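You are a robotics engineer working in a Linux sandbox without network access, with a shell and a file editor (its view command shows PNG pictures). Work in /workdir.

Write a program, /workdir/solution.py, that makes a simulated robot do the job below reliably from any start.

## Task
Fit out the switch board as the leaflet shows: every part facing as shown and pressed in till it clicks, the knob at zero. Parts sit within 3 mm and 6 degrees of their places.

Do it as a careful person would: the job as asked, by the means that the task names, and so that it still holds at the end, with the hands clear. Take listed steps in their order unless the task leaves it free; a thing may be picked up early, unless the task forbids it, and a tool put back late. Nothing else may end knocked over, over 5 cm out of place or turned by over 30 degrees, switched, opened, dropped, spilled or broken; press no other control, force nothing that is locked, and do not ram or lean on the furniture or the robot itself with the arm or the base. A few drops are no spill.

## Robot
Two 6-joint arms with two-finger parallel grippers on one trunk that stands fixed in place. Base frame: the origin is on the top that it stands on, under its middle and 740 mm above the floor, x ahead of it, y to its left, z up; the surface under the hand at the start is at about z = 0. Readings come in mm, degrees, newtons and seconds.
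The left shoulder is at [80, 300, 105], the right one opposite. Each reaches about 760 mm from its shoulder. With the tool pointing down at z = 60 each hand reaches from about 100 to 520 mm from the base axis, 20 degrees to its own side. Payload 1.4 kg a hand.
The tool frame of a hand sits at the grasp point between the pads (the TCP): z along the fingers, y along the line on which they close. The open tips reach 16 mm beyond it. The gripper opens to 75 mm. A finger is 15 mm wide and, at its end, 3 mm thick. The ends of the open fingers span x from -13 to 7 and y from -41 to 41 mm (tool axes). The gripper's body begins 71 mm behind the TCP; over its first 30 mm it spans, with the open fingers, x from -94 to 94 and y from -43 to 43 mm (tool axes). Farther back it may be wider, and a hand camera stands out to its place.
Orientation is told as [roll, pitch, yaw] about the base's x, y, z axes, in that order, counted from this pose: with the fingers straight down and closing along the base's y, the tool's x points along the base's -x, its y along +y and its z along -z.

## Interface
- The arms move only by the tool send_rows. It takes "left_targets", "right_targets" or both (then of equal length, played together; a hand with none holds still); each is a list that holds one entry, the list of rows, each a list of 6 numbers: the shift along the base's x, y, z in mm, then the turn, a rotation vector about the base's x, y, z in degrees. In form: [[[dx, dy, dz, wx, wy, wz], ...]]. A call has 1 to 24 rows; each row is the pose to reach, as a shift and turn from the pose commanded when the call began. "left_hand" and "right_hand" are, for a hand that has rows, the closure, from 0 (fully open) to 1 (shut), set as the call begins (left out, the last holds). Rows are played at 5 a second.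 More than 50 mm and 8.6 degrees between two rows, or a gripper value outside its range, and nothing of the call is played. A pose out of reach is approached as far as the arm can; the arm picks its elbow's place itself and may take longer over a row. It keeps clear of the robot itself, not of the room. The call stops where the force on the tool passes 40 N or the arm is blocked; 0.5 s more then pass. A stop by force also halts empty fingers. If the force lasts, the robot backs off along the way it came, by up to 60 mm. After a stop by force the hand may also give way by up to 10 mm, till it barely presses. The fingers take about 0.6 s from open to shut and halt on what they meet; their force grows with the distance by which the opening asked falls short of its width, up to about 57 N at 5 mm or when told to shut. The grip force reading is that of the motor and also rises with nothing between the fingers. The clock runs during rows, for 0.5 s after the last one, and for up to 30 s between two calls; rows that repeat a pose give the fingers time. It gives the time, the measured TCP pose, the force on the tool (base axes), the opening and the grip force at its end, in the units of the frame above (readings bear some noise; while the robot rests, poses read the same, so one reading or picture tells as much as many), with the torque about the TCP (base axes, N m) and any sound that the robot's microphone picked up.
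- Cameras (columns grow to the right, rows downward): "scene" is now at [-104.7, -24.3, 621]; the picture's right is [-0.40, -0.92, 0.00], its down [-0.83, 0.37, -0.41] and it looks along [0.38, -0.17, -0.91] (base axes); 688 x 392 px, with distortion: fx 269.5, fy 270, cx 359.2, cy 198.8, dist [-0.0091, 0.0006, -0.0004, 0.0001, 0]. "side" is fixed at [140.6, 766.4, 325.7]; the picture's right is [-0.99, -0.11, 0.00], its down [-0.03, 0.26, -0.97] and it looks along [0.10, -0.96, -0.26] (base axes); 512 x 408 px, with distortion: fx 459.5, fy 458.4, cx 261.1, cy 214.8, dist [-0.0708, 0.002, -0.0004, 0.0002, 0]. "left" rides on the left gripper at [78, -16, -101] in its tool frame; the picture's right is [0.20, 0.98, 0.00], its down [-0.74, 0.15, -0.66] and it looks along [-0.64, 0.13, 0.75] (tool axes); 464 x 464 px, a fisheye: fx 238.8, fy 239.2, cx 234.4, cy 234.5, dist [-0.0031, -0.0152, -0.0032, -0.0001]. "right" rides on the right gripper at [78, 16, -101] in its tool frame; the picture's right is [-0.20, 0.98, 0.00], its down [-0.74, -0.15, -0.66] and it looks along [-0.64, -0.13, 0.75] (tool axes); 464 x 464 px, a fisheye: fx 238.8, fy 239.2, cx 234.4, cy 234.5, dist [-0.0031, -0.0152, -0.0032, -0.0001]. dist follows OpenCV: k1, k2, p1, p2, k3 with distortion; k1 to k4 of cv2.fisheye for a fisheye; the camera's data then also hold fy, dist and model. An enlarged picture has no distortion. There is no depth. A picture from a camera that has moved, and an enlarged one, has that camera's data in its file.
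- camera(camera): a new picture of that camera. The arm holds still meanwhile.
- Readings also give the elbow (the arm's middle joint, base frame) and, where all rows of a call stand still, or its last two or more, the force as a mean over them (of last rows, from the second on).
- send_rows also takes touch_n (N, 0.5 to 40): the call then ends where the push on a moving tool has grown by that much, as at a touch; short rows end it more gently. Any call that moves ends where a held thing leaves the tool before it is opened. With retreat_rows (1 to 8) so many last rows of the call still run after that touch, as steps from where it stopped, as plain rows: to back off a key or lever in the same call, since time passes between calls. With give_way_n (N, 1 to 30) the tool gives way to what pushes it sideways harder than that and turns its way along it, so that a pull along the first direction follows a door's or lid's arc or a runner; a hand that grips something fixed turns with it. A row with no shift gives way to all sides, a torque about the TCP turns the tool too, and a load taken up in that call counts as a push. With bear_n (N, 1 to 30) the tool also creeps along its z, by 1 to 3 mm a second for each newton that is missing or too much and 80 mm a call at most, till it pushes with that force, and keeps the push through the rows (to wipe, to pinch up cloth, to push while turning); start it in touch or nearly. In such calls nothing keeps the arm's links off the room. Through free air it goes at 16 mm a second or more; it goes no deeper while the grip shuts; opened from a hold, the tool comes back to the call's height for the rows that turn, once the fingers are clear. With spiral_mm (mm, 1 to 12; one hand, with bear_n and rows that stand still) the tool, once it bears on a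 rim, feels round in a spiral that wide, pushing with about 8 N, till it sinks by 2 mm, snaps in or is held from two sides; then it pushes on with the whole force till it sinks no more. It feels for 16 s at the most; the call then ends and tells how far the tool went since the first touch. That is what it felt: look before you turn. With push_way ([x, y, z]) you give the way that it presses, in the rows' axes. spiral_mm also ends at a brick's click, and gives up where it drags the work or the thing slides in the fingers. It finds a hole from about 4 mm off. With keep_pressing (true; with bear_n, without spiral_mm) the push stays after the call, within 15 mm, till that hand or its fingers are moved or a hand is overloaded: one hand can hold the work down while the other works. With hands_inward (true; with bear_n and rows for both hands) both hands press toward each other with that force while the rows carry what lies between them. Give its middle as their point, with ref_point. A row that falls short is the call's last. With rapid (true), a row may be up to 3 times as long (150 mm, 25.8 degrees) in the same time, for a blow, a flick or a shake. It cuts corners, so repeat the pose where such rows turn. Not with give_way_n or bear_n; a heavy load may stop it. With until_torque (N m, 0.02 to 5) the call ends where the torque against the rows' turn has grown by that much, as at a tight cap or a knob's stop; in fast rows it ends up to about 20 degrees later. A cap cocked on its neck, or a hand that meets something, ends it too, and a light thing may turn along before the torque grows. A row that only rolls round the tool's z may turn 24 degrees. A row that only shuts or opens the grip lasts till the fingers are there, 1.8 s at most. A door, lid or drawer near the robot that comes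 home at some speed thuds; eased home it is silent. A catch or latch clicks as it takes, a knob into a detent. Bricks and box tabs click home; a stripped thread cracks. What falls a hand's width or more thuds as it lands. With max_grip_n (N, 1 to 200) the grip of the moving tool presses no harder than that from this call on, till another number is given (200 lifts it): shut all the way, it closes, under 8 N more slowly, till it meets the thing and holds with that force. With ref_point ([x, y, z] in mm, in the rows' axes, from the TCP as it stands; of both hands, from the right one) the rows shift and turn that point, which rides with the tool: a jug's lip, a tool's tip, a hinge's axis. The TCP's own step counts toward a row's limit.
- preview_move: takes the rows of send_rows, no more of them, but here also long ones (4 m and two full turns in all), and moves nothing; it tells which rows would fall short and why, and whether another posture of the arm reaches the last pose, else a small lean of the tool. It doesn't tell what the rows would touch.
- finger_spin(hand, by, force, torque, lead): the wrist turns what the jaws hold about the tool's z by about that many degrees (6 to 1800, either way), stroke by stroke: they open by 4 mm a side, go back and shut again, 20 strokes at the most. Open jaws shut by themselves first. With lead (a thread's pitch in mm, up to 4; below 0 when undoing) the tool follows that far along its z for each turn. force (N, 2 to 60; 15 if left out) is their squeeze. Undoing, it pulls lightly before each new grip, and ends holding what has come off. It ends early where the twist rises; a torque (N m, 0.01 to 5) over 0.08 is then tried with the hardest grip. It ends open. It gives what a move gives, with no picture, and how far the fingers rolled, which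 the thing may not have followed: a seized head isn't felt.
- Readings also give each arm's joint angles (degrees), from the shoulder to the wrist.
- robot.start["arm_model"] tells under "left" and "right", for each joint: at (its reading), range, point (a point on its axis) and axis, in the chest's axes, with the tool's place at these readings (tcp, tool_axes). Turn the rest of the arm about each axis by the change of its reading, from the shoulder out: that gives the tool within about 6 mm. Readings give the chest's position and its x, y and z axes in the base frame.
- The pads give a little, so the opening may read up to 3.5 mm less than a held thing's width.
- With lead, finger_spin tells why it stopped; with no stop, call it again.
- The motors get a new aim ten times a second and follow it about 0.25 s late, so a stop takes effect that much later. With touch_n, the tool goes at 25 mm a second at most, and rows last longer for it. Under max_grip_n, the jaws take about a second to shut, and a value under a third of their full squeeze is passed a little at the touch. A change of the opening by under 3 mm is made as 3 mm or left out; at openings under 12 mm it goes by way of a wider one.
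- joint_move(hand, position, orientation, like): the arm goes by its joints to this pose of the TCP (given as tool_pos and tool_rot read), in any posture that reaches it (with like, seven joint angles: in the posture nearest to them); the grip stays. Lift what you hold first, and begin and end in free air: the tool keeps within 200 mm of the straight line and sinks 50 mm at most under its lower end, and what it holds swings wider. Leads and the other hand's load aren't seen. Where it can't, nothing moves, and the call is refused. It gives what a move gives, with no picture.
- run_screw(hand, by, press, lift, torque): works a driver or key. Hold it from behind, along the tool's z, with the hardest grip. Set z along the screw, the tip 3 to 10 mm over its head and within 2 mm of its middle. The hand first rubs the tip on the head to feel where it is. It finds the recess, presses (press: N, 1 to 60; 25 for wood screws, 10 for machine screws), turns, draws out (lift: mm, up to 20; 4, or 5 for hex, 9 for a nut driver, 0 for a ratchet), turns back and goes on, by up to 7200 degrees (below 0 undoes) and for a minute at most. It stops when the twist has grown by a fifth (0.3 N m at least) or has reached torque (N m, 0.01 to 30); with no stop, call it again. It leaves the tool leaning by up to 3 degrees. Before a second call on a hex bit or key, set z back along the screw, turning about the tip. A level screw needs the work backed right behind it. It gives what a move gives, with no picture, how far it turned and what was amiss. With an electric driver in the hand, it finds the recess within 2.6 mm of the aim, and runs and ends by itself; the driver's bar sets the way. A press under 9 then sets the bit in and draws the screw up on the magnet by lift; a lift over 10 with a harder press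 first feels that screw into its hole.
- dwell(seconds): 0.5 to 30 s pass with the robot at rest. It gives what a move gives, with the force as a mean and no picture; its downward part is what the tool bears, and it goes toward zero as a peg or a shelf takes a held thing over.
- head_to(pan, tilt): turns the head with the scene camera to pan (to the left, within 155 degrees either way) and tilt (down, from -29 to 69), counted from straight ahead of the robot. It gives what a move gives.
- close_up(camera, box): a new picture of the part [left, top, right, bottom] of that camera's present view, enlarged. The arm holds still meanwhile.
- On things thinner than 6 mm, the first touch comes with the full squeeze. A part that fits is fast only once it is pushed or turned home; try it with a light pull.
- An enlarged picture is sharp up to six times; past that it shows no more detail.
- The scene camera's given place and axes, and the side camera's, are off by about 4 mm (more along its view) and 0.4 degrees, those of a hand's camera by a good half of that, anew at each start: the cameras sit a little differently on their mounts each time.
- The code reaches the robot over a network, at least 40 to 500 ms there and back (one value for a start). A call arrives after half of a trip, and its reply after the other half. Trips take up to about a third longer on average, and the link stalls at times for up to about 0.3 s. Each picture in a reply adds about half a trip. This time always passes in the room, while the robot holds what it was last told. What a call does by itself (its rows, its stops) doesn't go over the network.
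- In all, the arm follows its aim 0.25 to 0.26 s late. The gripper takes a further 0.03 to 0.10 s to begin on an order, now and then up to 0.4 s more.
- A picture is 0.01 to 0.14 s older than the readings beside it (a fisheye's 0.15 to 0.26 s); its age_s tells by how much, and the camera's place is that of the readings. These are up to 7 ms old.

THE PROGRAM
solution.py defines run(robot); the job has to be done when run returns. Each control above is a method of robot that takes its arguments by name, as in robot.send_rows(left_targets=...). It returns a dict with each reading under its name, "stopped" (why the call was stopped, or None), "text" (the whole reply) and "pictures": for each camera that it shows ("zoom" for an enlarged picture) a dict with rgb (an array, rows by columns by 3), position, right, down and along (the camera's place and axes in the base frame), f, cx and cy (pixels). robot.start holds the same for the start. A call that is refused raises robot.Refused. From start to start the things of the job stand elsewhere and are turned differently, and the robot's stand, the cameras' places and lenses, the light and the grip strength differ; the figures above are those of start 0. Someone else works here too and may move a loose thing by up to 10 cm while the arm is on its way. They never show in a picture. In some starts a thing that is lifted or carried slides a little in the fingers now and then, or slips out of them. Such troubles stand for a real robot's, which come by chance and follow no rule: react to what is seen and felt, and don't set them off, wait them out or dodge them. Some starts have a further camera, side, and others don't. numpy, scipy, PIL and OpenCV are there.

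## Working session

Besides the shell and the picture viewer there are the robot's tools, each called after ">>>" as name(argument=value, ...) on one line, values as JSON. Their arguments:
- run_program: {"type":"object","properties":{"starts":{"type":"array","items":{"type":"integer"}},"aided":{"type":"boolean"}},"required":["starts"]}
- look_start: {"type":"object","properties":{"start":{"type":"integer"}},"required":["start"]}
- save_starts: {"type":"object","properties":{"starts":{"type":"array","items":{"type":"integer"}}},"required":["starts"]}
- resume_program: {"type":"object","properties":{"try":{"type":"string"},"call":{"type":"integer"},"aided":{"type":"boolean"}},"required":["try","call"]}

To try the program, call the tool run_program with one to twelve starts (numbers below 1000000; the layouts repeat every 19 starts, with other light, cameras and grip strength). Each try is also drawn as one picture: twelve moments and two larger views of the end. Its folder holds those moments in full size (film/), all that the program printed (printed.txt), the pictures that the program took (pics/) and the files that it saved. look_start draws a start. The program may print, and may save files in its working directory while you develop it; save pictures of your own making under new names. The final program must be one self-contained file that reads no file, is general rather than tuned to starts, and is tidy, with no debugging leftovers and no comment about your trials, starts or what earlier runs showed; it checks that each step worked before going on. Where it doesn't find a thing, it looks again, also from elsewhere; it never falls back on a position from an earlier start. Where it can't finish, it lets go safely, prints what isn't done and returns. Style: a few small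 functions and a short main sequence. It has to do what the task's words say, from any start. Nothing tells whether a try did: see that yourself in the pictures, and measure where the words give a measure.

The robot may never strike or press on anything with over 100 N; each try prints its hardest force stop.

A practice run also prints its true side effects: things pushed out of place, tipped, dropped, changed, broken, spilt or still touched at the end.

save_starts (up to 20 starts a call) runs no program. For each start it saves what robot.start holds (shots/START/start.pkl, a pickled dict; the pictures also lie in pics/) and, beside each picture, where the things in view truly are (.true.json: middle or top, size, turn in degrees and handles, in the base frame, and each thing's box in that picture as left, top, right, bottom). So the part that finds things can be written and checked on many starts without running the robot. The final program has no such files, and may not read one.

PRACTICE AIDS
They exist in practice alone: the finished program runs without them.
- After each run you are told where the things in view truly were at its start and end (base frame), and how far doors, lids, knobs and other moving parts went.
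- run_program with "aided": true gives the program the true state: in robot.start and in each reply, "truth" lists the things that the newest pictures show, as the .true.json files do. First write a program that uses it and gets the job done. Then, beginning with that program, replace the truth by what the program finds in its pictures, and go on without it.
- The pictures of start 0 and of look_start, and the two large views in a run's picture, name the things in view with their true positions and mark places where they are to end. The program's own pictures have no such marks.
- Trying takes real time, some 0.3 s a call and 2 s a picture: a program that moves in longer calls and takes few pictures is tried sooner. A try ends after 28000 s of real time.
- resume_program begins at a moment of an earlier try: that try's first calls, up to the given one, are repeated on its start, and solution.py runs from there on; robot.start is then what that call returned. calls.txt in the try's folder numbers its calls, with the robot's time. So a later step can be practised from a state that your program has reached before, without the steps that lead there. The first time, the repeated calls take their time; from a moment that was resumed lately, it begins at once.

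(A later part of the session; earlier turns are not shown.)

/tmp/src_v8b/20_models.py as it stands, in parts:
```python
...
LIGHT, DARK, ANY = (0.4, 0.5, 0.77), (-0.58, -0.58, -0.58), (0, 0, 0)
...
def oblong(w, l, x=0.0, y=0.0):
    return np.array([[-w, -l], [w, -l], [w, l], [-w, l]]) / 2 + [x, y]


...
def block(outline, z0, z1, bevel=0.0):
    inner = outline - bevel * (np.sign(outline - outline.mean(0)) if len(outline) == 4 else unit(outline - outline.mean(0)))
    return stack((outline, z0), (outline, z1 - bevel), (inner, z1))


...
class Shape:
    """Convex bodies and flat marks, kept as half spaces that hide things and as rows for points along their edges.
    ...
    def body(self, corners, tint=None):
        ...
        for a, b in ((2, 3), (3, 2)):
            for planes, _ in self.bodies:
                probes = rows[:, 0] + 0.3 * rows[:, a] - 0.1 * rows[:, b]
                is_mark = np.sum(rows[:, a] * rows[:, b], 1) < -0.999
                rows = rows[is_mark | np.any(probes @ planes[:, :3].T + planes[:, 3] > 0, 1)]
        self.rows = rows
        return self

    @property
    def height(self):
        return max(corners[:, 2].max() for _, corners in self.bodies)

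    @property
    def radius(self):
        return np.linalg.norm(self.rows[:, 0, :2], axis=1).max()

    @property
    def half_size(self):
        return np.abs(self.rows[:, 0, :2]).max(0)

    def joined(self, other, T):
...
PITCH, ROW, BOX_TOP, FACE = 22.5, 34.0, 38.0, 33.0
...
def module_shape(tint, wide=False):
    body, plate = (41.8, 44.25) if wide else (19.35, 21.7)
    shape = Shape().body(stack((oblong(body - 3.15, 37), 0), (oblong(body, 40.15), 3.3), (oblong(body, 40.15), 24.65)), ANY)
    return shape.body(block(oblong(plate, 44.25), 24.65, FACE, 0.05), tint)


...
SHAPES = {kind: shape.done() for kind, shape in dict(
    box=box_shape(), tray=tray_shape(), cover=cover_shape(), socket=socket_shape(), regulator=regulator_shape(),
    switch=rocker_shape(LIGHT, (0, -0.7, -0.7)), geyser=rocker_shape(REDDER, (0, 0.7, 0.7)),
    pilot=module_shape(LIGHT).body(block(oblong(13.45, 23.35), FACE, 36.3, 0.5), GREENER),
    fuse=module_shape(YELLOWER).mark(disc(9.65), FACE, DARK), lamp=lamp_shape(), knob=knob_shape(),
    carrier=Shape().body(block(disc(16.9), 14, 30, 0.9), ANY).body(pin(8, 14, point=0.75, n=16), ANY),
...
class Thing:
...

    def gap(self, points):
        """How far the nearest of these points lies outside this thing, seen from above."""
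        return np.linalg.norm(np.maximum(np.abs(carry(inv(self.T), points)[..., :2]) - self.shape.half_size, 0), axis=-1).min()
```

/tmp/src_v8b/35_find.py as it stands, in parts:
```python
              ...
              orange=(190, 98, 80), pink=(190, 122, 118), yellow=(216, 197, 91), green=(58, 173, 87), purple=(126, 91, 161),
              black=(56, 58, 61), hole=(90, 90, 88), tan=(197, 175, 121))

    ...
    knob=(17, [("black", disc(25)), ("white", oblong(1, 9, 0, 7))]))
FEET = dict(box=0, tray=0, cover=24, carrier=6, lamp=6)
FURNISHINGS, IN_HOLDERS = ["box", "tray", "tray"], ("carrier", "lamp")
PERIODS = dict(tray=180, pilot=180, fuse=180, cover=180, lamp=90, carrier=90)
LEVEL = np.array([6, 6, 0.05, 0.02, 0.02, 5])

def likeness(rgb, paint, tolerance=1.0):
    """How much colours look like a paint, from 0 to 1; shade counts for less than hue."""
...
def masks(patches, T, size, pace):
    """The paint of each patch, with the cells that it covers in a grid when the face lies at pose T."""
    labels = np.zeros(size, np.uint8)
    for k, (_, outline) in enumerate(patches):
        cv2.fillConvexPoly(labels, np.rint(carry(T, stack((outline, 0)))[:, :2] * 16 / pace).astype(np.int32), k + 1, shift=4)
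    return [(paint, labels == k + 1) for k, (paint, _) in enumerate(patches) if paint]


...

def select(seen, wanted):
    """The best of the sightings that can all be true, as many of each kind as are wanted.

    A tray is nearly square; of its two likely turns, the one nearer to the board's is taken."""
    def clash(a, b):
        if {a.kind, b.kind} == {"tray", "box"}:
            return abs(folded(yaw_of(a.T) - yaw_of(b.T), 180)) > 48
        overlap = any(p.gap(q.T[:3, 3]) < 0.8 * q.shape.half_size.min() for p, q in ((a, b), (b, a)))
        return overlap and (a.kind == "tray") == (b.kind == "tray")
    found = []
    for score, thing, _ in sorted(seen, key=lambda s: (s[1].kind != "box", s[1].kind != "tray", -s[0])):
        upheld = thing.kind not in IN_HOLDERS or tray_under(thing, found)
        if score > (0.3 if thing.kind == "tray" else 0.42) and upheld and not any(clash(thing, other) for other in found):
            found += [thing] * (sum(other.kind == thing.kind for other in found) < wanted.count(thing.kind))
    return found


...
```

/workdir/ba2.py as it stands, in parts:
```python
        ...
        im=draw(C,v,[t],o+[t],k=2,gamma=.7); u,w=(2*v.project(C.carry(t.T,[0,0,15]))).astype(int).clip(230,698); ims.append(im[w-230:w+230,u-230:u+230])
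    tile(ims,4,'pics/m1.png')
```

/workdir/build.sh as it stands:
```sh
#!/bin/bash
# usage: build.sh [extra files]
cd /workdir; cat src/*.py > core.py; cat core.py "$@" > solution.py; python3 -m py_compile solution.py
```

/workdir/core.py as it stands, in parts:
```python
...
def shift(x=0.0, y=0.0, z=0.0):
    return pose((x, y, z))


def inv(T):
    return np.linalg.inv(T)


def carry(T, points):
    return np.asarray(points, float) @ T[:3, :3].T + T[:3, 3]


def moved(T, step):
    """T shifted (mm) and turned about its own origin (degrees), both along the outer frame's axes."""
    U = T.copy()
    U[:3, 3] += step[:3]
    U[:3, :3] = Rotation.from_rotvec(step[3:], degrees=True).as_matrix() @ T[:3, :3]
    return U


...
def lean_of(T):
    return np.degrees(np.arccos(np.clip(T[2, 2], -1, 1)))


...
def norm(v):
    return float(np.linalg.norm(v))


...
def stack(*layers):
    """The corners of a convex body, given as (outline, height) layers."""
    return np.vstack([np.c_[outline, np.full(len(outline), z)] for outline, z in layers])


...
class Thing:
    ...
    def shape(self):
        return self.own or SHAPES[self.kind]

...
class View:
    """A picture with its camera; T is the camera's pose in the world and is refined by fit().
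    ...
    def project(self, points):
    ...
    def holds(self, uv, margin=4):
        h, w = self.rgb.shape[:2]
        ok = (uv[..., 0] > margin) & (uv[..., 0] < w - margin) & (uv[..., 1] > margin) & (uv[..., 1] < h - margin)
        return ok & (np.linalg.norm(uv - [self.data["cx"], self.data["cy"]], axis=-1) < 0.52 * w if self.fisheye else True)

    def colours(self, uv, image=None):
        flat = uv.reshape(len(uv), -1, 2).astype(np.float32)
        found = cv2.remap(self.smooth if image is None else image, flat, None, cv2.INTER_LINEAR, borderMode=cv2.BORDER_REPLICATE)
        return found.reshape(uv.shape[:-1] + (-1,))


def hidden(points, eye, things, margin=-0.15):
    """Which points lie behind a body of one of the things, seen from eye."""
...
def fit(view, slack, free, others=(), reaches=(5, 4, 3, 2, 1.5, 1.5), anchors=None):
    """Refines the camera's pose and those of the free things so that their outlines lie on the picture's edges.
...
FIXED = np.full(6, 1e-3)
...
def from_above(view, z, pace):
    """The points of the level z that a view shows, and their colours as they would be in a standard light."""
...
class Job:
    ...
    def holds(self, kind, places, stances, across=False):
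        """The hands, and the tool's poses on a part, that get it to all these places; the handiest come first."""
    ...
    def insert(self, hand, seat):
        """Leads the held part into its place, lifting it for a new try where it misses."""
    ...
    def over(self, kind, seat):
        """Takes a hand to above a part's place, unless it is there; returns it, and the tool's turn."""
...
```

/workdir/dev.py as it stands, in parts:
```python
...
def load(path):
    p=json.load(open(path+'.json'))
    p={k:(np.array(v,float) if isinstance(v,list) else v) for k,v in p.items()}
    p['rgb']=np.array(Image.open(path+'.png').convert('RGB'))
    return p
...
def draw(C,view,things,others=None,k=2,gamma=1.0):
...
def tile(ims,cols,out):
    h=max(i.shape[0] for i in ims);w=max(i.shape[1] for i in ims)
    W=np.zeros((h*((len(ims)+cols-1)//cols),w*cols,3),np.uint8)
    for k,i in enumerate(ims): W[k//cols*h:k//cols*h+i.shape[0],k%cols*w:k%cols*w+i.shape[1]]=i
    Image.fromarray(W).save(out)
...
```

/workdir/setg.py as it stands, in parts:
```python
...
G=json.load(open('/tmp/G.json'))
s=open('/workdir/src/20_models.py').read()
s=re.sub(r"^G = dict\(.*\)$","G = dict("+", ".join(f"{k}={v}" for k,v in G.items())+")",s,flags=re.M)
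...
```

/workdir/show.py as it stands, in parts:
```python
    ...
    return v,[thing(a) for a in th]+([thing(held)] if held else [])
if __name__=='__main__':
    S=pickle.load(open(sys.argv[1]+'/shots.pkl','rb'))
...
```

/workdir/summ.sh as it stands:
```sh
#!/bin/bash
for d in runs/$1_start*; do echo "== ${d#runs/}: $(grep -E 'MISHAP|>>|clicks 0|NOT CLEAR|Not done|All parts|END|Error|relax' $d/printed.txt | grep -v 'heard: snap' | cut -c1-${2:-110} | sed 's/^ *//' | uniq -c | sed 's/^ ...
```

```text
                                                                                                                                                                                                                                                                                                                                                                                                                                                                                                                                                                                                                                                                                                                                                                                                                                                                                                                                                                                                                                                                                                                                                                                                                                                                                                                                                                                                                                                                                                                                                                                                                                                                                                                                                                                                                                                                                                                                                                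                                                                                                                                                                                                                                                                                                                                                                                                                                                                                                                                                                                                                                  .

start 11: the program ran to its end; ended at 164 s after 99 calls; force stops 0; side effects: none; picture: runs/031_start11/film.png
truly, at the start (base frame, mm): surface box middle [333.0, -3.0, 19.0], turned -93.0 degrees; switch module middle [390.0, 333.0, 23.0], turned -90.0 degrees; switch module middle [390.0, 289.0, 23.0], turned -90.0 degrees; switch module middle [390.0, 245.0, 23.0], turned -90.0 degrees; switch module middle [390.0, 201.0, 23.0], turned -90.0 degrees; switch module middle [390.0, 157.0, 23.0], turned -90.0 degrees; fan regulator module middle [310.0, 201.0, 26.0], turned -90.0 degrees; socket module middle [310.0, 325.0, 21.0], turned -90.0 degrees; fuse module middle [230.0, 291.0, 21.0], turned -90.0 degrees; pilot lamp module middle [230.0, 335.0, 22.0], turned -90.0 degrees; geyser switch module middle [310.0, 263.0, 23.0], turned -90.0 degrees; cover plate middle [302.0, -291.0, 28.0], turned -89.0 degrees; regulator knob middle [420.0, -290.0, 13.0], turned -89.0 degrees; fuse carrier middle [230.0, 245.0, 21.0], turned -90.0 degrees; night lamp middle [230.0, 175.0, 32.0], turned -90.0 degrees; cover plate tray middle [322.0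, -291.0, 12.0], turned -89.0 degrees
truly, at the end (base frame, mm): surface box middle [334.0, -3.0, 19.0], turned -93.0 degrees; switch module middle [390.0, 333.0, 23.0], turned -90.0 degrees; switch module middle [390.0, 289.0, 23.0], turned -90.0 degrees; switch module middle [390.0, 245.0, 23.0], turned -90.0 degrees; switch module middle [390.0, 201.0, 23.0], turned -90.0 degrees; switch module middle [390.0, 157.0, 23.0], turned -90.0 degrees; fan regulator module middle [170.0, 87.0, 20.0], turned -64.0 degrees; socket module middle [310.0, 325.0, 21.0], turned -90.0 degrees; fuse module middle [230.0, 291.0, 21.0], turned -90.0 degrees; pilot lamp module middle [230.0, 335.0, 22.0], turned -90.0 degrees; geyser switch module middle [310.0, 263.0, 23.0], turned -90.0 degrees; cover plate middle [302.0, -292.0, 28.0], turned -89.0 degrees; regulator knob middle [314.0, -120.0, 9.0], turned 163.0 degrees; fuse carrier middle [230.0, 245.0, 21.0], turned -90.0 degrees; night lamp middle [180.0, -13.0, 20.0], turned 158.0 degrees; cover plate tray middle [322.0, -291.0, 12.0], turned -89.0 degrees
                                                                                                                                                                                                                                                                                                                                                                                                                                                                                                                                                                                                                                                                                                                                                                                                                                                                                                                                                                                                                                                                                                                                                                                                                                                                                                                           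                                                                                                                                                                                                                                                                                                                                                                                                                                                                                                                                                                                                                                                                                                                                                                                                                                                                                                                                                                                                                                                                                                                                                                                                                                                                       .

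start 12: the program ran to its end; ended at 160 s after 91 calls; force stops 0; side effects: none; picture: runs/031_start12/film.png
truly, at the start (base frame, mm): surface box middle [369.0, -48.0, 19.0], turned -103.0 degrees; switch module middle [449.0, 334.0, 23.0], turned -91.0 degrees; switch module middle [448.0, 290.0, 23.0], turned -91.0 degrees; switch module middle [448.0, 246.0, 23.0], turned -91.0 degrees; switch module middle [447.0, 202.0, 23.0], turned -91.0 degrees; switch module middle [447.0, 158.0, 23.0], turned -91.0 degrees; fan regulator module middle [367.0, 203.0, 26.0], turned -91.0 degrees; socket module middle [369.0, 327.0, 21.0], turned -91.0 degrees; fuse module middle [288.0, 294.0, 21.0], turned -91.0 degrees; pilot lamp module middle [289.0, 338.0, 22.0], turned -91.0 degrees; geyser switch module middle [368.0, 265.0, 23.0], turned -91.0 degrees; cover plate middle [320.0, -321.0, 28.0], turned -96.0 degrees; regulator knob middle [438.0, -333.0, 13.0], turned -96.0 degrees; fuse carrier middle [288.0, 248.0, 21.0], turned -91.0 degrees; night lamp middle [287.0, 178.0, 32.0], turned -91.0 degrees; module tray middle [368.0, 247.0, 11.0], turned -91.0 degrees
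truly, at the end (base frame, mm): surface box middle [369.0, -48.0, 19.0], turned -103.0 degrees; switch module middle [449.0, 334.0, 23.0], turned -91.0 degrees; switch module middle [448.0, 290.0, 23.0], turned -91.0 degrees; switch module middle [448.0, 246.0, 23.0], turned -91.0 degrees; switch module middle [447.0, 202.0, 23.0], turned -91.0 degrees; switch module middle [447.0, 158.0, 23.0], turned -91.0 degrees; fan regulator module middle [187.0, -38.0, 22.0], turned -59.0 degrees; socket module middle [244.0, -29.0, 22.0], turned -124.0 degrees; fuse module middle [288.0, 294.0, 21.0], turned -91.0 degrees; pilot lamp module middle [121.0, 257.0, 11.0], turned 57.0 degrees; geyser switch module middle [368.0, 265.0, 23.0], turned -91.0 degrees; cover plate middle [320.0, -321.0, 28.0], turned -96.0 degrees; regulator knob middle [438.0, -333.0, 13.0], turned -96.0 degrees; fuse carrier middle [288.0, 248.0, 21.0], turned -91.0 degrees; night lamp middle [288.0, 177.0, 32.0], turned -91.0 degrees; cover plate tray middle [340.0, -323.0, 12.0], turned -96.0 degrees
                                                                                                                                                                                                                                                                                                                                                                                                                                                                                                                                                                                                                                                                                                                                                                                                                                                                                                                                                                                                                                                                                                                                                                                                                                                                                                                                                             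                                                                                                                                                                                                                                                                                                                                                                                                                                                                                                                                                                                                                                                                                                                                                                                                                                                                                                                                                                                                                                                                                                                                                                                                                                     .

start 14: the program ran to its end; ended at 191 s after 92 calls; force stops 0; side effects: none; picture: runs/031_start14/film.png
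truly, at the start (base frame, mm): surface box middle [358.0, -37.0, 19.0], turned -94.0 degrees; switch module middle [440.0, 333.0, 23.0], turned -90.0 degrees; switch module middle [440.0, 289.0, 23.0], turned -90.0 degrees; switch module middle [440.0, 245.0, 23.0], turned -90.0 degrees; switch module middle [440.0, 201.0, 23.0], turned -90.0 degrees; switch module middle [440.0, 157.0, 23.0], turned -90.0 degrees; fan regulator module middle [360.0, 201.0, 26.0], turned -90.0 degrees; socket module middle [360.0, 325.0, 21.0], turned -90.0 degrees; fuse module middle [280.0, 291.0, 21.0], turned -90.0 degrees; pilot lamp module middle [280.0, 335.0, 22.0], turned -90.0 degrees; geyser switch module middle [360.0, 263.0, 23.0], turned -90.0 degrees; cover plate middle [323.0, -318.0, 28.0], turned -78.0 degrees; regulator knob middle [439.0, -294.0, 13.0], turned -78.0 degrees; fuse carrier middle [280.0, 245.0, 21.0], turned -90.0 degrees; night lamp middle [280.0, 175.0, 32.0], turned -90.0 degrees; module tray middle [360.0, 245.0, 11.0], turned -90.0 degrees
truly, at the end (base frame, mm): surface box middle [358.0, -37.0, 19.0], turned -94.0 degrees; switch module middle [440.0, 333.0, 23.0], turned -90.0 degrees; switch module middle [440.0, 289.0, 23.0], turned -90.0 degrees; switch module middle [440.0, 245.0, 23.0], turned -90.0 degrees; switch module middle [440.0, 201.0, 23.0], turned -90.0 degrees; switch module middle [386.0, 85.0, 26.0], turned -118.0 degrees; fan regulator module middle [360.0, 201.0, 26.0], turned -90.0 degrees; socket module middle [353.0, 306.0, 21.0], turned -73.0 degrees; fuse module middle [280.0, 291.0, 21.0], turned -90.0 degrees; pilot lamp module middle [280.0, 335.0, 22.0], turned -90.0 degrees; geyser switch module middle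 [360.0, 263.0, 23.0], turned -90.0 degrees; cover plate middle [324.0, -318.0, 28.0], turned -78.0 degrees; regulator knob middle [335.0, -173.0, 9.0], turned 99.0 degrees; fuse carrier middle [280.0, 245.0, 21.0], turned -90.0 degrees; night lamp middle [280.0, 175.0, 32.0], turned -90.0 degrees; cover plate tray middle [343.0, -314.0, 12.0], turned -78.0 degrees
                                                                                                                                                                                                                                                                                                                                                                                                                                                                                                                                                                                                                                                                                                                                                                                                                                                                                                                                                                                                                                                                                                                                                                                                                                                                                                                                                                                                                                                                                                                                                                                                                                                                                                                                                                                                                                                                                                                                                                                                                                                                                                                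                                                                                                                                                                                                                                                                                                                                                                                                                                                                                  .
```

```bash
cd /workdir && grep -H "DROP\|^sab" runs/031_start*/printed.txt | sed 's#runs/031_##; s#/printed.txt##' | cut -c1-90; python3 - <<'E'
from dev import *
import pickle,core as C
ims=[]
for s in (0,1,3,4,5,7,8,9,10,11,12,14):
    done,out,th=pickle.load(open(f'runs/031_start{s}/fallen.pkl','rb'))
    # rectified mosaic from first-pan views
    W=np.zeros((330,470,3),np.uint8)
    for d,T in out[::-1]:
        v=C.View(d); v.T=T
        X,Y=np.meshgrid(np.linspace(480,40,330),np.linspace(400,-226,470),indexing='ij')
        uv=v.project(np.stack([X,Y,X*0+15],-1)); ok=v.holds(uv)
        W[ok]=v.colours(uv).clip(0,255).astype(np.uint8)[ok]
    cv2.putText(W,f"{s} "+" ".join(done),(3,14),0,.5,(255,0,0)); ims.append(W)
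tile(ims,4,'pics/m1.png')
E
```

```text
start0:DROP lamp [232.12  57.27  69.78] 42.5439489456139
start0:DROP socket [253.69  54.66  70.88] 42.343776901196485
start0:sab the fingers don't get round the carrier
start0:DROP pilot [213.64  59.89  73.32] 40.125064701982296
start1:DROP socket [239.29  60.21  70.45] 52.20158793326797
start1:DROP lamp [222.54  36.54  72.35] 34.26340873318583
start1:DROP pilot [163.89  55.79  66.33] 37.7429782779497
start10:DROP socket [295.35 149.62  65.7 ] 38.462429547479445
start10:DROP lamp [223.73 -29.83  76.7 ] 45.411989751015
start10:DROP regulator [275.32  56.1   69.9 ] 45.7650553029779
start11:DROP regulator [259.01  83.56  71.29] 44.157821941796364
start11:DROP lamp [202.25  45.07  72.73] 49.82336505036196
start11:DROP knob [ 284.3  -112.71   85.55] 34.98778090102466
start12:DROP regulator [194.68 -34.54  69.24] 35.62603205459573
start12:DROP pilot [261.53 199.25  66.5 ] 38.365214535762604
start12:DROP socket [269.14  62.88  63.86] 37.77826788965857
start14:DROP knob [ 359.03 -178.78   82.35] 40.158266941260095
start14:DROP socket [359.91 300.4   63.63] 34.953118475706376
start14:DROP switch [427.83  92.2   67.56] 35.605093432119155
start3:DROP pilot [208.72 115.95  66.9 ] 40.53944570940893
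start3:DROP switch [408.15 204.79  68.42] 43.99356515993009
start3:DROP knob [ 312.88 -123.99   82.83] 41.0773281795306
start4:DROP regulator [305.9  238.86  69.89] 49.65055600861552
start4:DROP fuse [167.83 121.84  74.09] 50.39107730507082
start4:DROP knob [ 289.7  -135.62   83.76] 41.09053011383952
start5:DROP regulator [286.66  11.63  66.83] 38.79475476044048
start5:DROP knob [ 331.41 -286.47   79.32] 35.89655795814682
start5:DROP fuse [255.44  16.46  69.1 ] 37.6583524752958
start7:DROP lamp [226.68  18.43  71.76] 37.38757530688625
start7:DROP fuse [253.88 117.04  72.07] 41.064199226739866
start7:DROP regulator [359.26 159.62  67.63] 47.5153984045745
start8:DROP carrier [245.86 117.69  68.52] 34.6223300040719
start8:DROP switch [399.84 207.5   69.64] 48.32238461730257
start8:DROP fuse [328.83 320.85  65.42] 36.31208124334262
start9:DROP lamp [256.9  147.79  67.95] 37.30920560012133
start9:DROP socket [294.74 189.1   64.85] 40.08058606790656
start9:DROP regulator [354.71 145.3   68.88] 44.45151466187759
```

View /workdir/pics/m1.png

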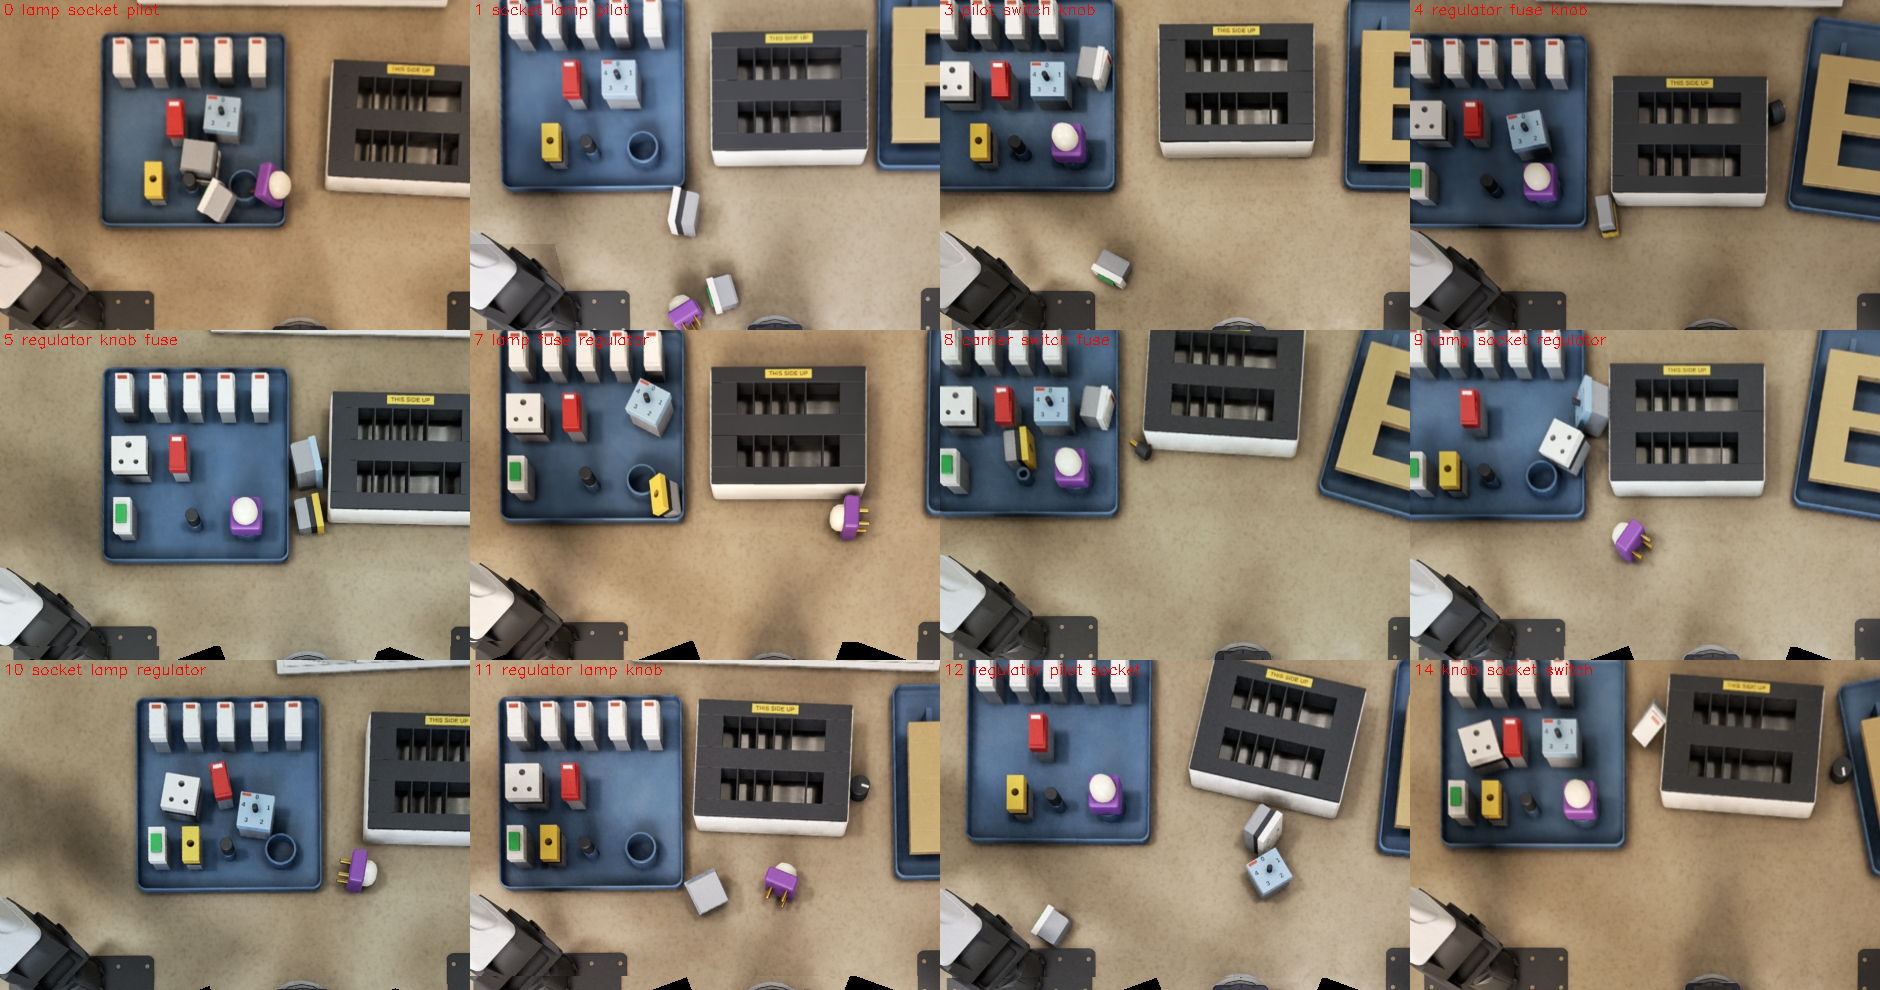

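```bash
cd /workdir && ./build.sh && cat > /tmp/ft.py <<'E'
TRUTH={0:dict(lamp=(225,38,29),socket=(261,134,21),pilot=(207,110,23)),1:dict(socket=(191,119,21),pilot=(86,71,11),lamp=(56,119,21)),
3:dict(switch=(391,197,15),pilot=(121,173,11),knob=(-42,-52,14)),4:dict(regulator=(295,243,26),fuse=(193,142,17),knob=(334,-85,13)),
5:dict(regulator=(303,-9,22),fuse=(241,-7,11),knob=(366,-274,15)),7:dict(regulator=(372,163,26),fuse=(254,142,22),lamp=(228,-102,20)),
8:dict(switch=(372,197,15),fuse=(316,302,14),carrier=(322,141,8)),9:dict(regulator=(363,159,32),socket=(312,189,27),lamp=(193,105,20)),
10:dict(regulator=(272,56,26),socket=(297,154,21),lamp=(199,-77,20)),11:dict(regulator=(170,87,20),knob=(314,-120,9),lamp=(180,-13,20)),
12:dict(regulator=(187,-38,22),socket=(244,-29,22),pilot=(121,257,11)),14:dict(switch=(386,85,26),socket=(353,306,21),knob=(335,-173,9))}
E
python3 - <<'E'
import sys; sys.path.insert(0,'/tmp')
from dev import *
from ft import TRUTH
import pickle,core as C
ims=[]
for s,tr in TRUTH.items():
    done,out,th=pickle.load(open(f'runs/031_start{s}/fallen.pkl','rb'))
    for k,p in tr.items():
        best=None
        for d,T in out:
            v=C.View(d); v.T=T; uv=v.project(np.array(p,float))
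            if v.holds(uv,40): best=v; break
        if not best: continue
        pts,rgb=C.from_above(best,p[2],0.5)
        i,j=np.unravel_index(np.linalg.norm(pts-p,axis=-1).argmin(),pts.shape[:2])
        crop=np.pad(rgb,((100,100),(100,100),(0,0)))[i:i+200,j:j+200].clip(0,255).astype(np.uint8).copy()
        c=crop[90:110,90:110].reshape(-1,3).mean(0)
        cv2.putText(crop,f"{s} {k} {c.round().astype(int)}",(2,12),0,.38,(255,0,0)); ims.append(crop)
tile(ims,9,'pics/m1.png')
E
```

```text
(no output)
```

View /workdir/pics/m1.png

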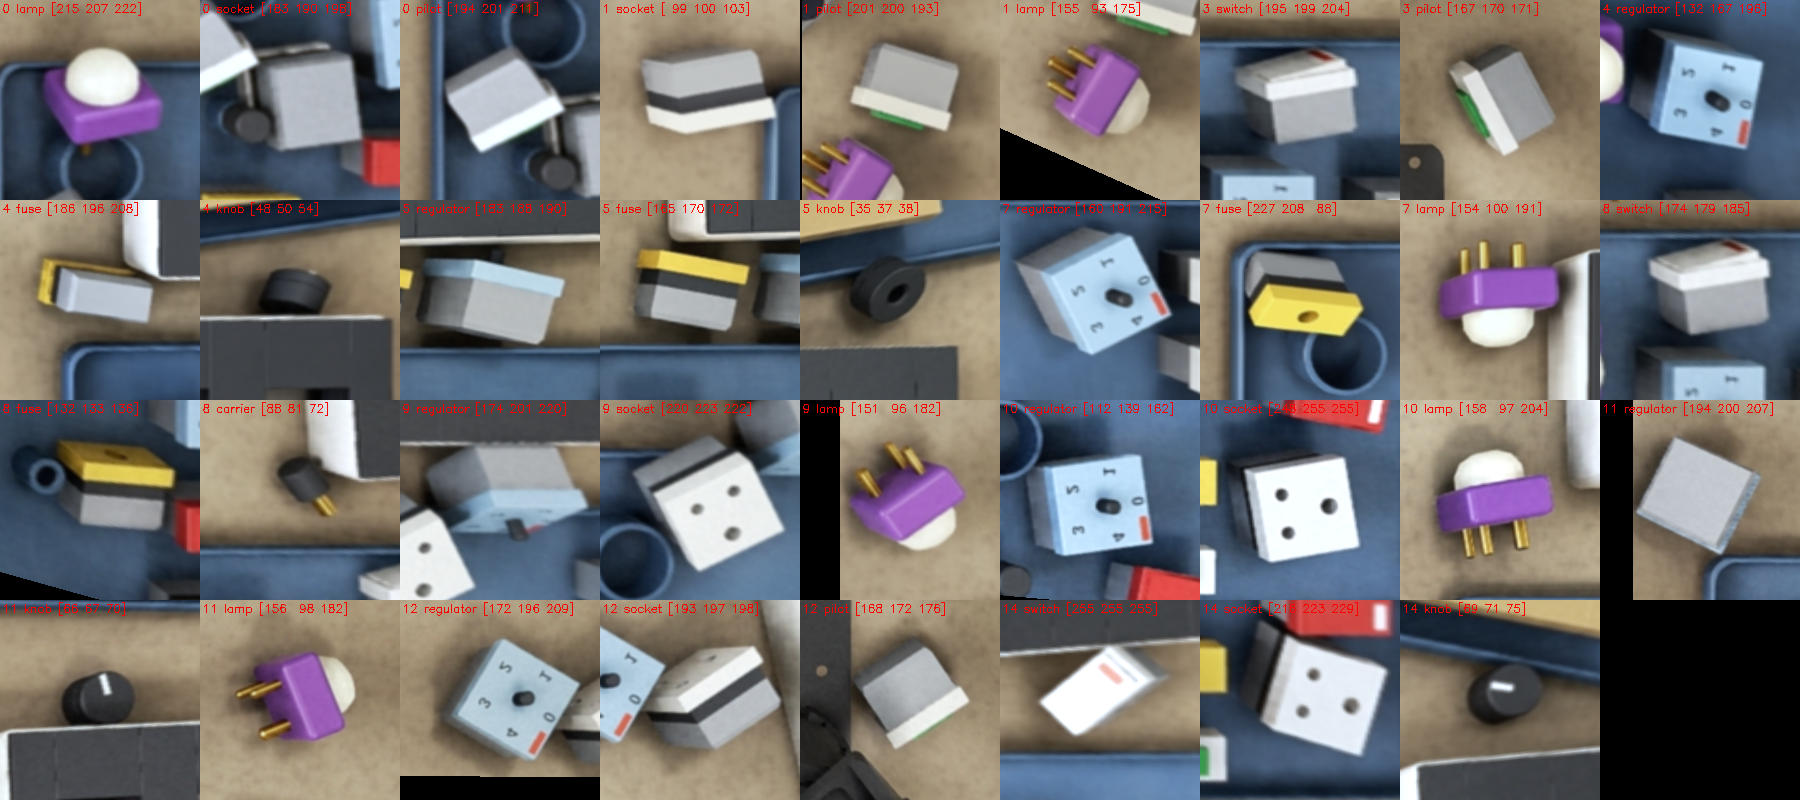

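```bash
cd /workdir && python3 - <<'E'
import re
p='src/20_models.py'; s=open(p).read()
s=s.replace('''    shape = Shape().body(stack((oblong(body - 3.15, 37), 0), (oblong(body, 40.15), 3.3), (oblong(body, 40.15), 24.65)), ANY)
    return shape.body(block(oblong(plate, 44.25), 24.65, FACE, 0.05), tint)''','''    shape = Shape().body(stack((oblong(body - 3.15, 37), 0), (oblong(body, 40.15), 3.3), (oblong(body, 40.15), 17)), ANY)
    return shape.body(block(oblong(body, 40.15), 17, 24.65), ANY).body(block(oblong(plate, 44.25), 24.65, FACE, 0.05), tint)''')
s=s.replace('''    def gap(self, points):''','''    @property
    def corners(self):
        return carry(self.T, np.vstack([corners for _, corners in self.shape.bodies]))

    def gap(self, points):''')
open(p,'w').write(s)
p='src/35_find.py'; s=open(p).read()
s=s.replace('''black=(56, 58, 61), hole=(90, 90, 88), tan=(197, 175, 121))''','''black=(56, 58, 61), hole=(90, 90, 88), tan=(197, 175, 121), grey=(150, 154, 160), brass=(170, 125, 55))''')
s=s.replace('''FEET = dict(''','''# The paints of a part's bodies, for finding it when it has fallen over.
COATS = dict(switch="grey grey white white", geyser="grey grey red red", pilot="grey grey white green", fuse="grey black yellow",
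             socket="grey black white", regulator="grey grey sky black", lamp="purple white brass brass brass",
             knob="black black", carrier="black brass", cover="tan tan tan tan tan tan tan")
FEET = dict(''')
s=s.replace('''LEVEL = np.array([6, 6, 0.05, 0.02, 0.02, 5])''','''LEVEL, ASKEW = np.array([6, 6, 0.05, 0.02, 0.02, 5]), np.array([6, 6, 4, 8, 8, 8])''')
s=s.replace('''def select(seen, wanted):''','''def along_sight(points, eye, z):
    """Points slid along their lines of sight to a height."""
    return points + (points - eye) * (z - points[..., 2:]) / (points - eye)[..., 2:]


def coats(thing, eye):
    """The patches of paint with which a part covers the table, seen from eye."""
    bodies = [(paint, carry(thing.T, corners)) for paint, (_, corners) in zip(COATS[thing.kind].split(), thing.shape.bodies)]
    return [(paint, cv2.convexHull(np.float32(along_sight(corners, eye, 0)[:, :2]))[:, 0])
            for paint, corners in sorted(bodies, key=lambda body: -norm(body[1].mean(0) - eye))]


def fallen(view, kind, known):
    """Parts of a kind, turned any way, that a view shows beside the known things; each comes with how well it agrees."""
    shape, eye, rng = SHAPES[kind], view.T[:3, 3], np.random.default_rng(0)
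    pace, middle = shape.radius / 20, shift(z=shape.height / 2)
    points, rgb = from_above(view, 0, pace)
    bare = ~hidden(points.reshape(-1, 3), eye, known, 2).reshape(rgb.shape[:2])
    ground = np.maximum(likeness(rgb, "table", 1.4), likeness(rgb, "blue", 1.4)) + 0.15
    maps = {p: likeness(rgb, p, 1.4) for p in COATS[kind].split()}
    maps = {p: bare * like / (like + ground) for p, like in maps.items()}
    painted = np.max(list(maps.values()), 0)
    blobs = cv2.GaussianBlur(painted, (0, 0), 10) - cv2.GaussianBlur(painted, (0, 0), 25)
    for _ in range(2):
        row, column = np.unravel_index(blobs.argmax(), blobs.shape)
        window = np.s_[max(row - 35, 0):row + 35, max(column - 35, 0):column + 35]
        blobs[window] = -1

        def overlap(T):
            cells = masks(coats(Thing(kind, T @ inv(middle)), eye), shift(*-points[window][0, 0]), blobs[window].shape, pace)
            shared = sum(maps[p][window][c].sum() for p, c in cells)
            return shared / (sum(c.sum() for _, c in cells) + 0.5 * (painted[window].clip(0.3).sum() - 0.3 * blobs[window].size))
        centre = shift(*along_sight(points[row, column], eye, 18))
        swarm = [moved(centre, np.r_[0, 0, 0, turn]) for turn in Rotation.random(1000, rng).as_rotvec(degrees=True)]
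        for spread in (3, 2, 1):
            swarm = sorted(swarm, key=overlap)[-20:]
            swarm += [moved(T, spread * rng.normal(size=6) * [1, 1, 0, 4, 4, 4]) for T in swarm for _ in range(20)]
        for T in sorted(swarm, key=overlap)[-20:]:
            thing = Thing(kind, T @ inv(middle))
            fit(view, FIXED, {thing: ASKEW}, known, (7, 6, 5, 4, 3, 2, 1.5, 1.5))
            yield thing.match * overlap(thing.T @ middle), thing


def select(seen, wanted):''')
open(p,'w').write(s)
E
./build.sh && cat > /tmp/fe.py <<'E'
import sys,time; sys.path.insert(0,'/tmp'); sys.path.insert(0,'/workdir')
from dev import *
from ft import TRUTH
import pickle,core as C
from show import thing
from multiprocessing import Pool
cv2.setNumThreads(1)
def one(a):
    s,k=a; p=np.array(TRUTH[s][k],float)
    done,out,th=pickle.load(open(f'/workdir/runs/031_start{s}/fallen.pkl','rb'))
    views=[]
    for d,T in out:
        v=C.View(d); v.T=T; views.append(v)
    vs=[v for v in views if v.holds(v.project(p),45)][:1]
    if not vs: return None
    v=vs[0]; known=[thing(a) for a in th]
    Tv=v.T.copy(); C.fit(v,np.array([4,4,4,.3,.3,.3]),{t:C.FIXED for t in known})
    t0=time.time(); res=sorted(C.fallen(v,k,known),key=lambda r:-r[0]); dt=time.time()-t0
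    mid=lambda t:C.carry(t.T,[0,0,t.shape.height/2])
    near=[r for r in res if C.norm(v.project(mid(r[1]))-v.project(p))<25]; far=[r for r in res if r not in near]
    sc,t=(near or res)[0]
    msg=f"{s} {k} {sc:.2f} m{t.match:.2f} lean {C.lean_of(t.T):.0f} off {(mid(t)-p).round()} far {far[0][0] if far else 0:.2f} {dt:.0f}s"
    im=draw(C,v,[t],k=2); u,w=(v.project(p)*2).astype(int)
    for ax,c in ((2,(255,0,0)),):
        a,b=v.project(np.array([mid(t),mid(t)+35*t.T[:3,ax]]))*2; cv2.line(im,tuple(a.astype(int)),tuple(b.astype(int)),c,1)
    crop=np.pad(im,((100,100),(100,100),(0,0)))[w:w+200,u:u+200].copy(); cv2.putText(crop,f"{s} {k} {sc:.2f}",(2,12),0,.42,(255,0,0))
    return msg,crop
if __name__=='__main__':
    R=[r for r in Pool(2).map(one,[(s,k) for s in TRUTH for k in TRUTH[s]],1) if r]
    for m,_ in R: print(m)
    tile([c for _,c in R],9,'/workdir/pics/m1.png')
E
OMP_NUM_THREADS=1 OPENBLAS_NUM_THREADS=1 python3 /tmp/fe.py
```

```text
0 lamp 0.51 m0.90 lean 56 off [-1. -1.  4.] far 0.19 3s
0 socket 0.30 m0.71 lean 167 off [ 4.  1. -3.] far 0.28 2s
0 pilot 0.43 m0.80 lean 96 off [-0.  0.  2.] far 0.31 2s
1 socket 0.38 m0.79 lean 77 off [ 9. -8. -3.] far 0.21 2s
1 pilot 0.36 m0.77 lean 87 off [  2. -11.   6.] far 0.29 2s
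1 lamp 0.39 m0.73 lean 91 off [  3. -13.  -2.] far 0.10 3s
3 switch 0.33 m0.68 lean 114 off [ 4. -3. -1.] far 0.19 3s
3 pilot 0.31 m0.64 lean 97 off [-1. -1.  7.] far 0.33 2s
4 regulator 0.23 m0.50 lean 34 off [ 12.   3. -10.] far 0.25 2s
4 fuse 0.42 m0.86 lean 179 off [-2. -5. -1.] far 0.10 2s
4 knob 0.36 m0.87 lean 87 off [-5. -5.  2.] far 0.10 3s
5 regulator 0.39 m0.78 lean 83 off [ 0. -4. -4.] far 0.03 2s
5 fuse 0.45 m0.89 lean 86 off [-10.  -5.   5.] far 0.20 2s
5 knob 0.33 m0.64 lean 156 off [-10.  -3.   4.] far 0.30 3s
7 regulator 0.49 m0.91 lean 0 off [-2. -6. -2.] far 0.37 2s
7 fuse 0.51 m0.90 lean 37 off [-4. -7.  1.] far 0.20 2s
7 lamp 0.29 m0.65 lean 92 off [-1. -7. -1.] far 0.09 3s
8 switch 0.35 m0.71 lean 86 off [ 6. -7. -1.] far 0.18 3s
8 fuse 0.40 m0.89 lean 85 off [ 3. -7.  2.] far 0.19 2s
8 carrier 0.15 m0.46 lean 139 off [-26. 135.  11.] far 0.15 9s
9 regulator 0.35 m0.77 lean 58 off [ 6. -1. -2.] far 0.31 2s
9 socket 0.43 m0.87 lean 13 off [ 3. -1.  1.] far 0.24 2s
9 lamp 0.41 m0.71 lean 89 off [ 3. -1.  4.] far 0.15 3s
10 regulator 0.41 m0.78 lean 6 off [  4.   4. -16.] far 0.21 2s
10 socket 0.31 m0.61 lean 21 off [ 1.  5. -5.] far 0.29 2s
10 lamp 0.47 m0.80 lean 90 off [-4. -0. -1.] far 0.13 3s
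11 regulator 0.43 m0.82 lean 159 off [-3. -4.  3.] far 0.38 2s
11 knob 0.32 m0.65 lean 98 off [-7. -1.  8.] far 0.12 3s
11 lamp 0.43 m0.75 lean 91 off [-1. -3. -0.] far 0.18 3s
12 regulator 0.39 m0.74 lean 16 off [ 12.  -2. -12.] far 0.11 2s
12 socket 0.27 m0.59 lean 86 off [ 4. -4. -2.] far 0.21 2s
12 pilot 0.30 m0.62 lean 62 off [ 1. -4.  8.] far 0.05 2s
14 switch 0.39 m0.74 lean 50 off [ 3. -4. -6.] far 0.24 3s
14 socket 0.30 m0.62 lean 6 off [10.  0. -9.] far 0.13 2s
14 knob 0.34 m0.69 lean 121 off [-3. -3.  7.] far 0.24 4s
```

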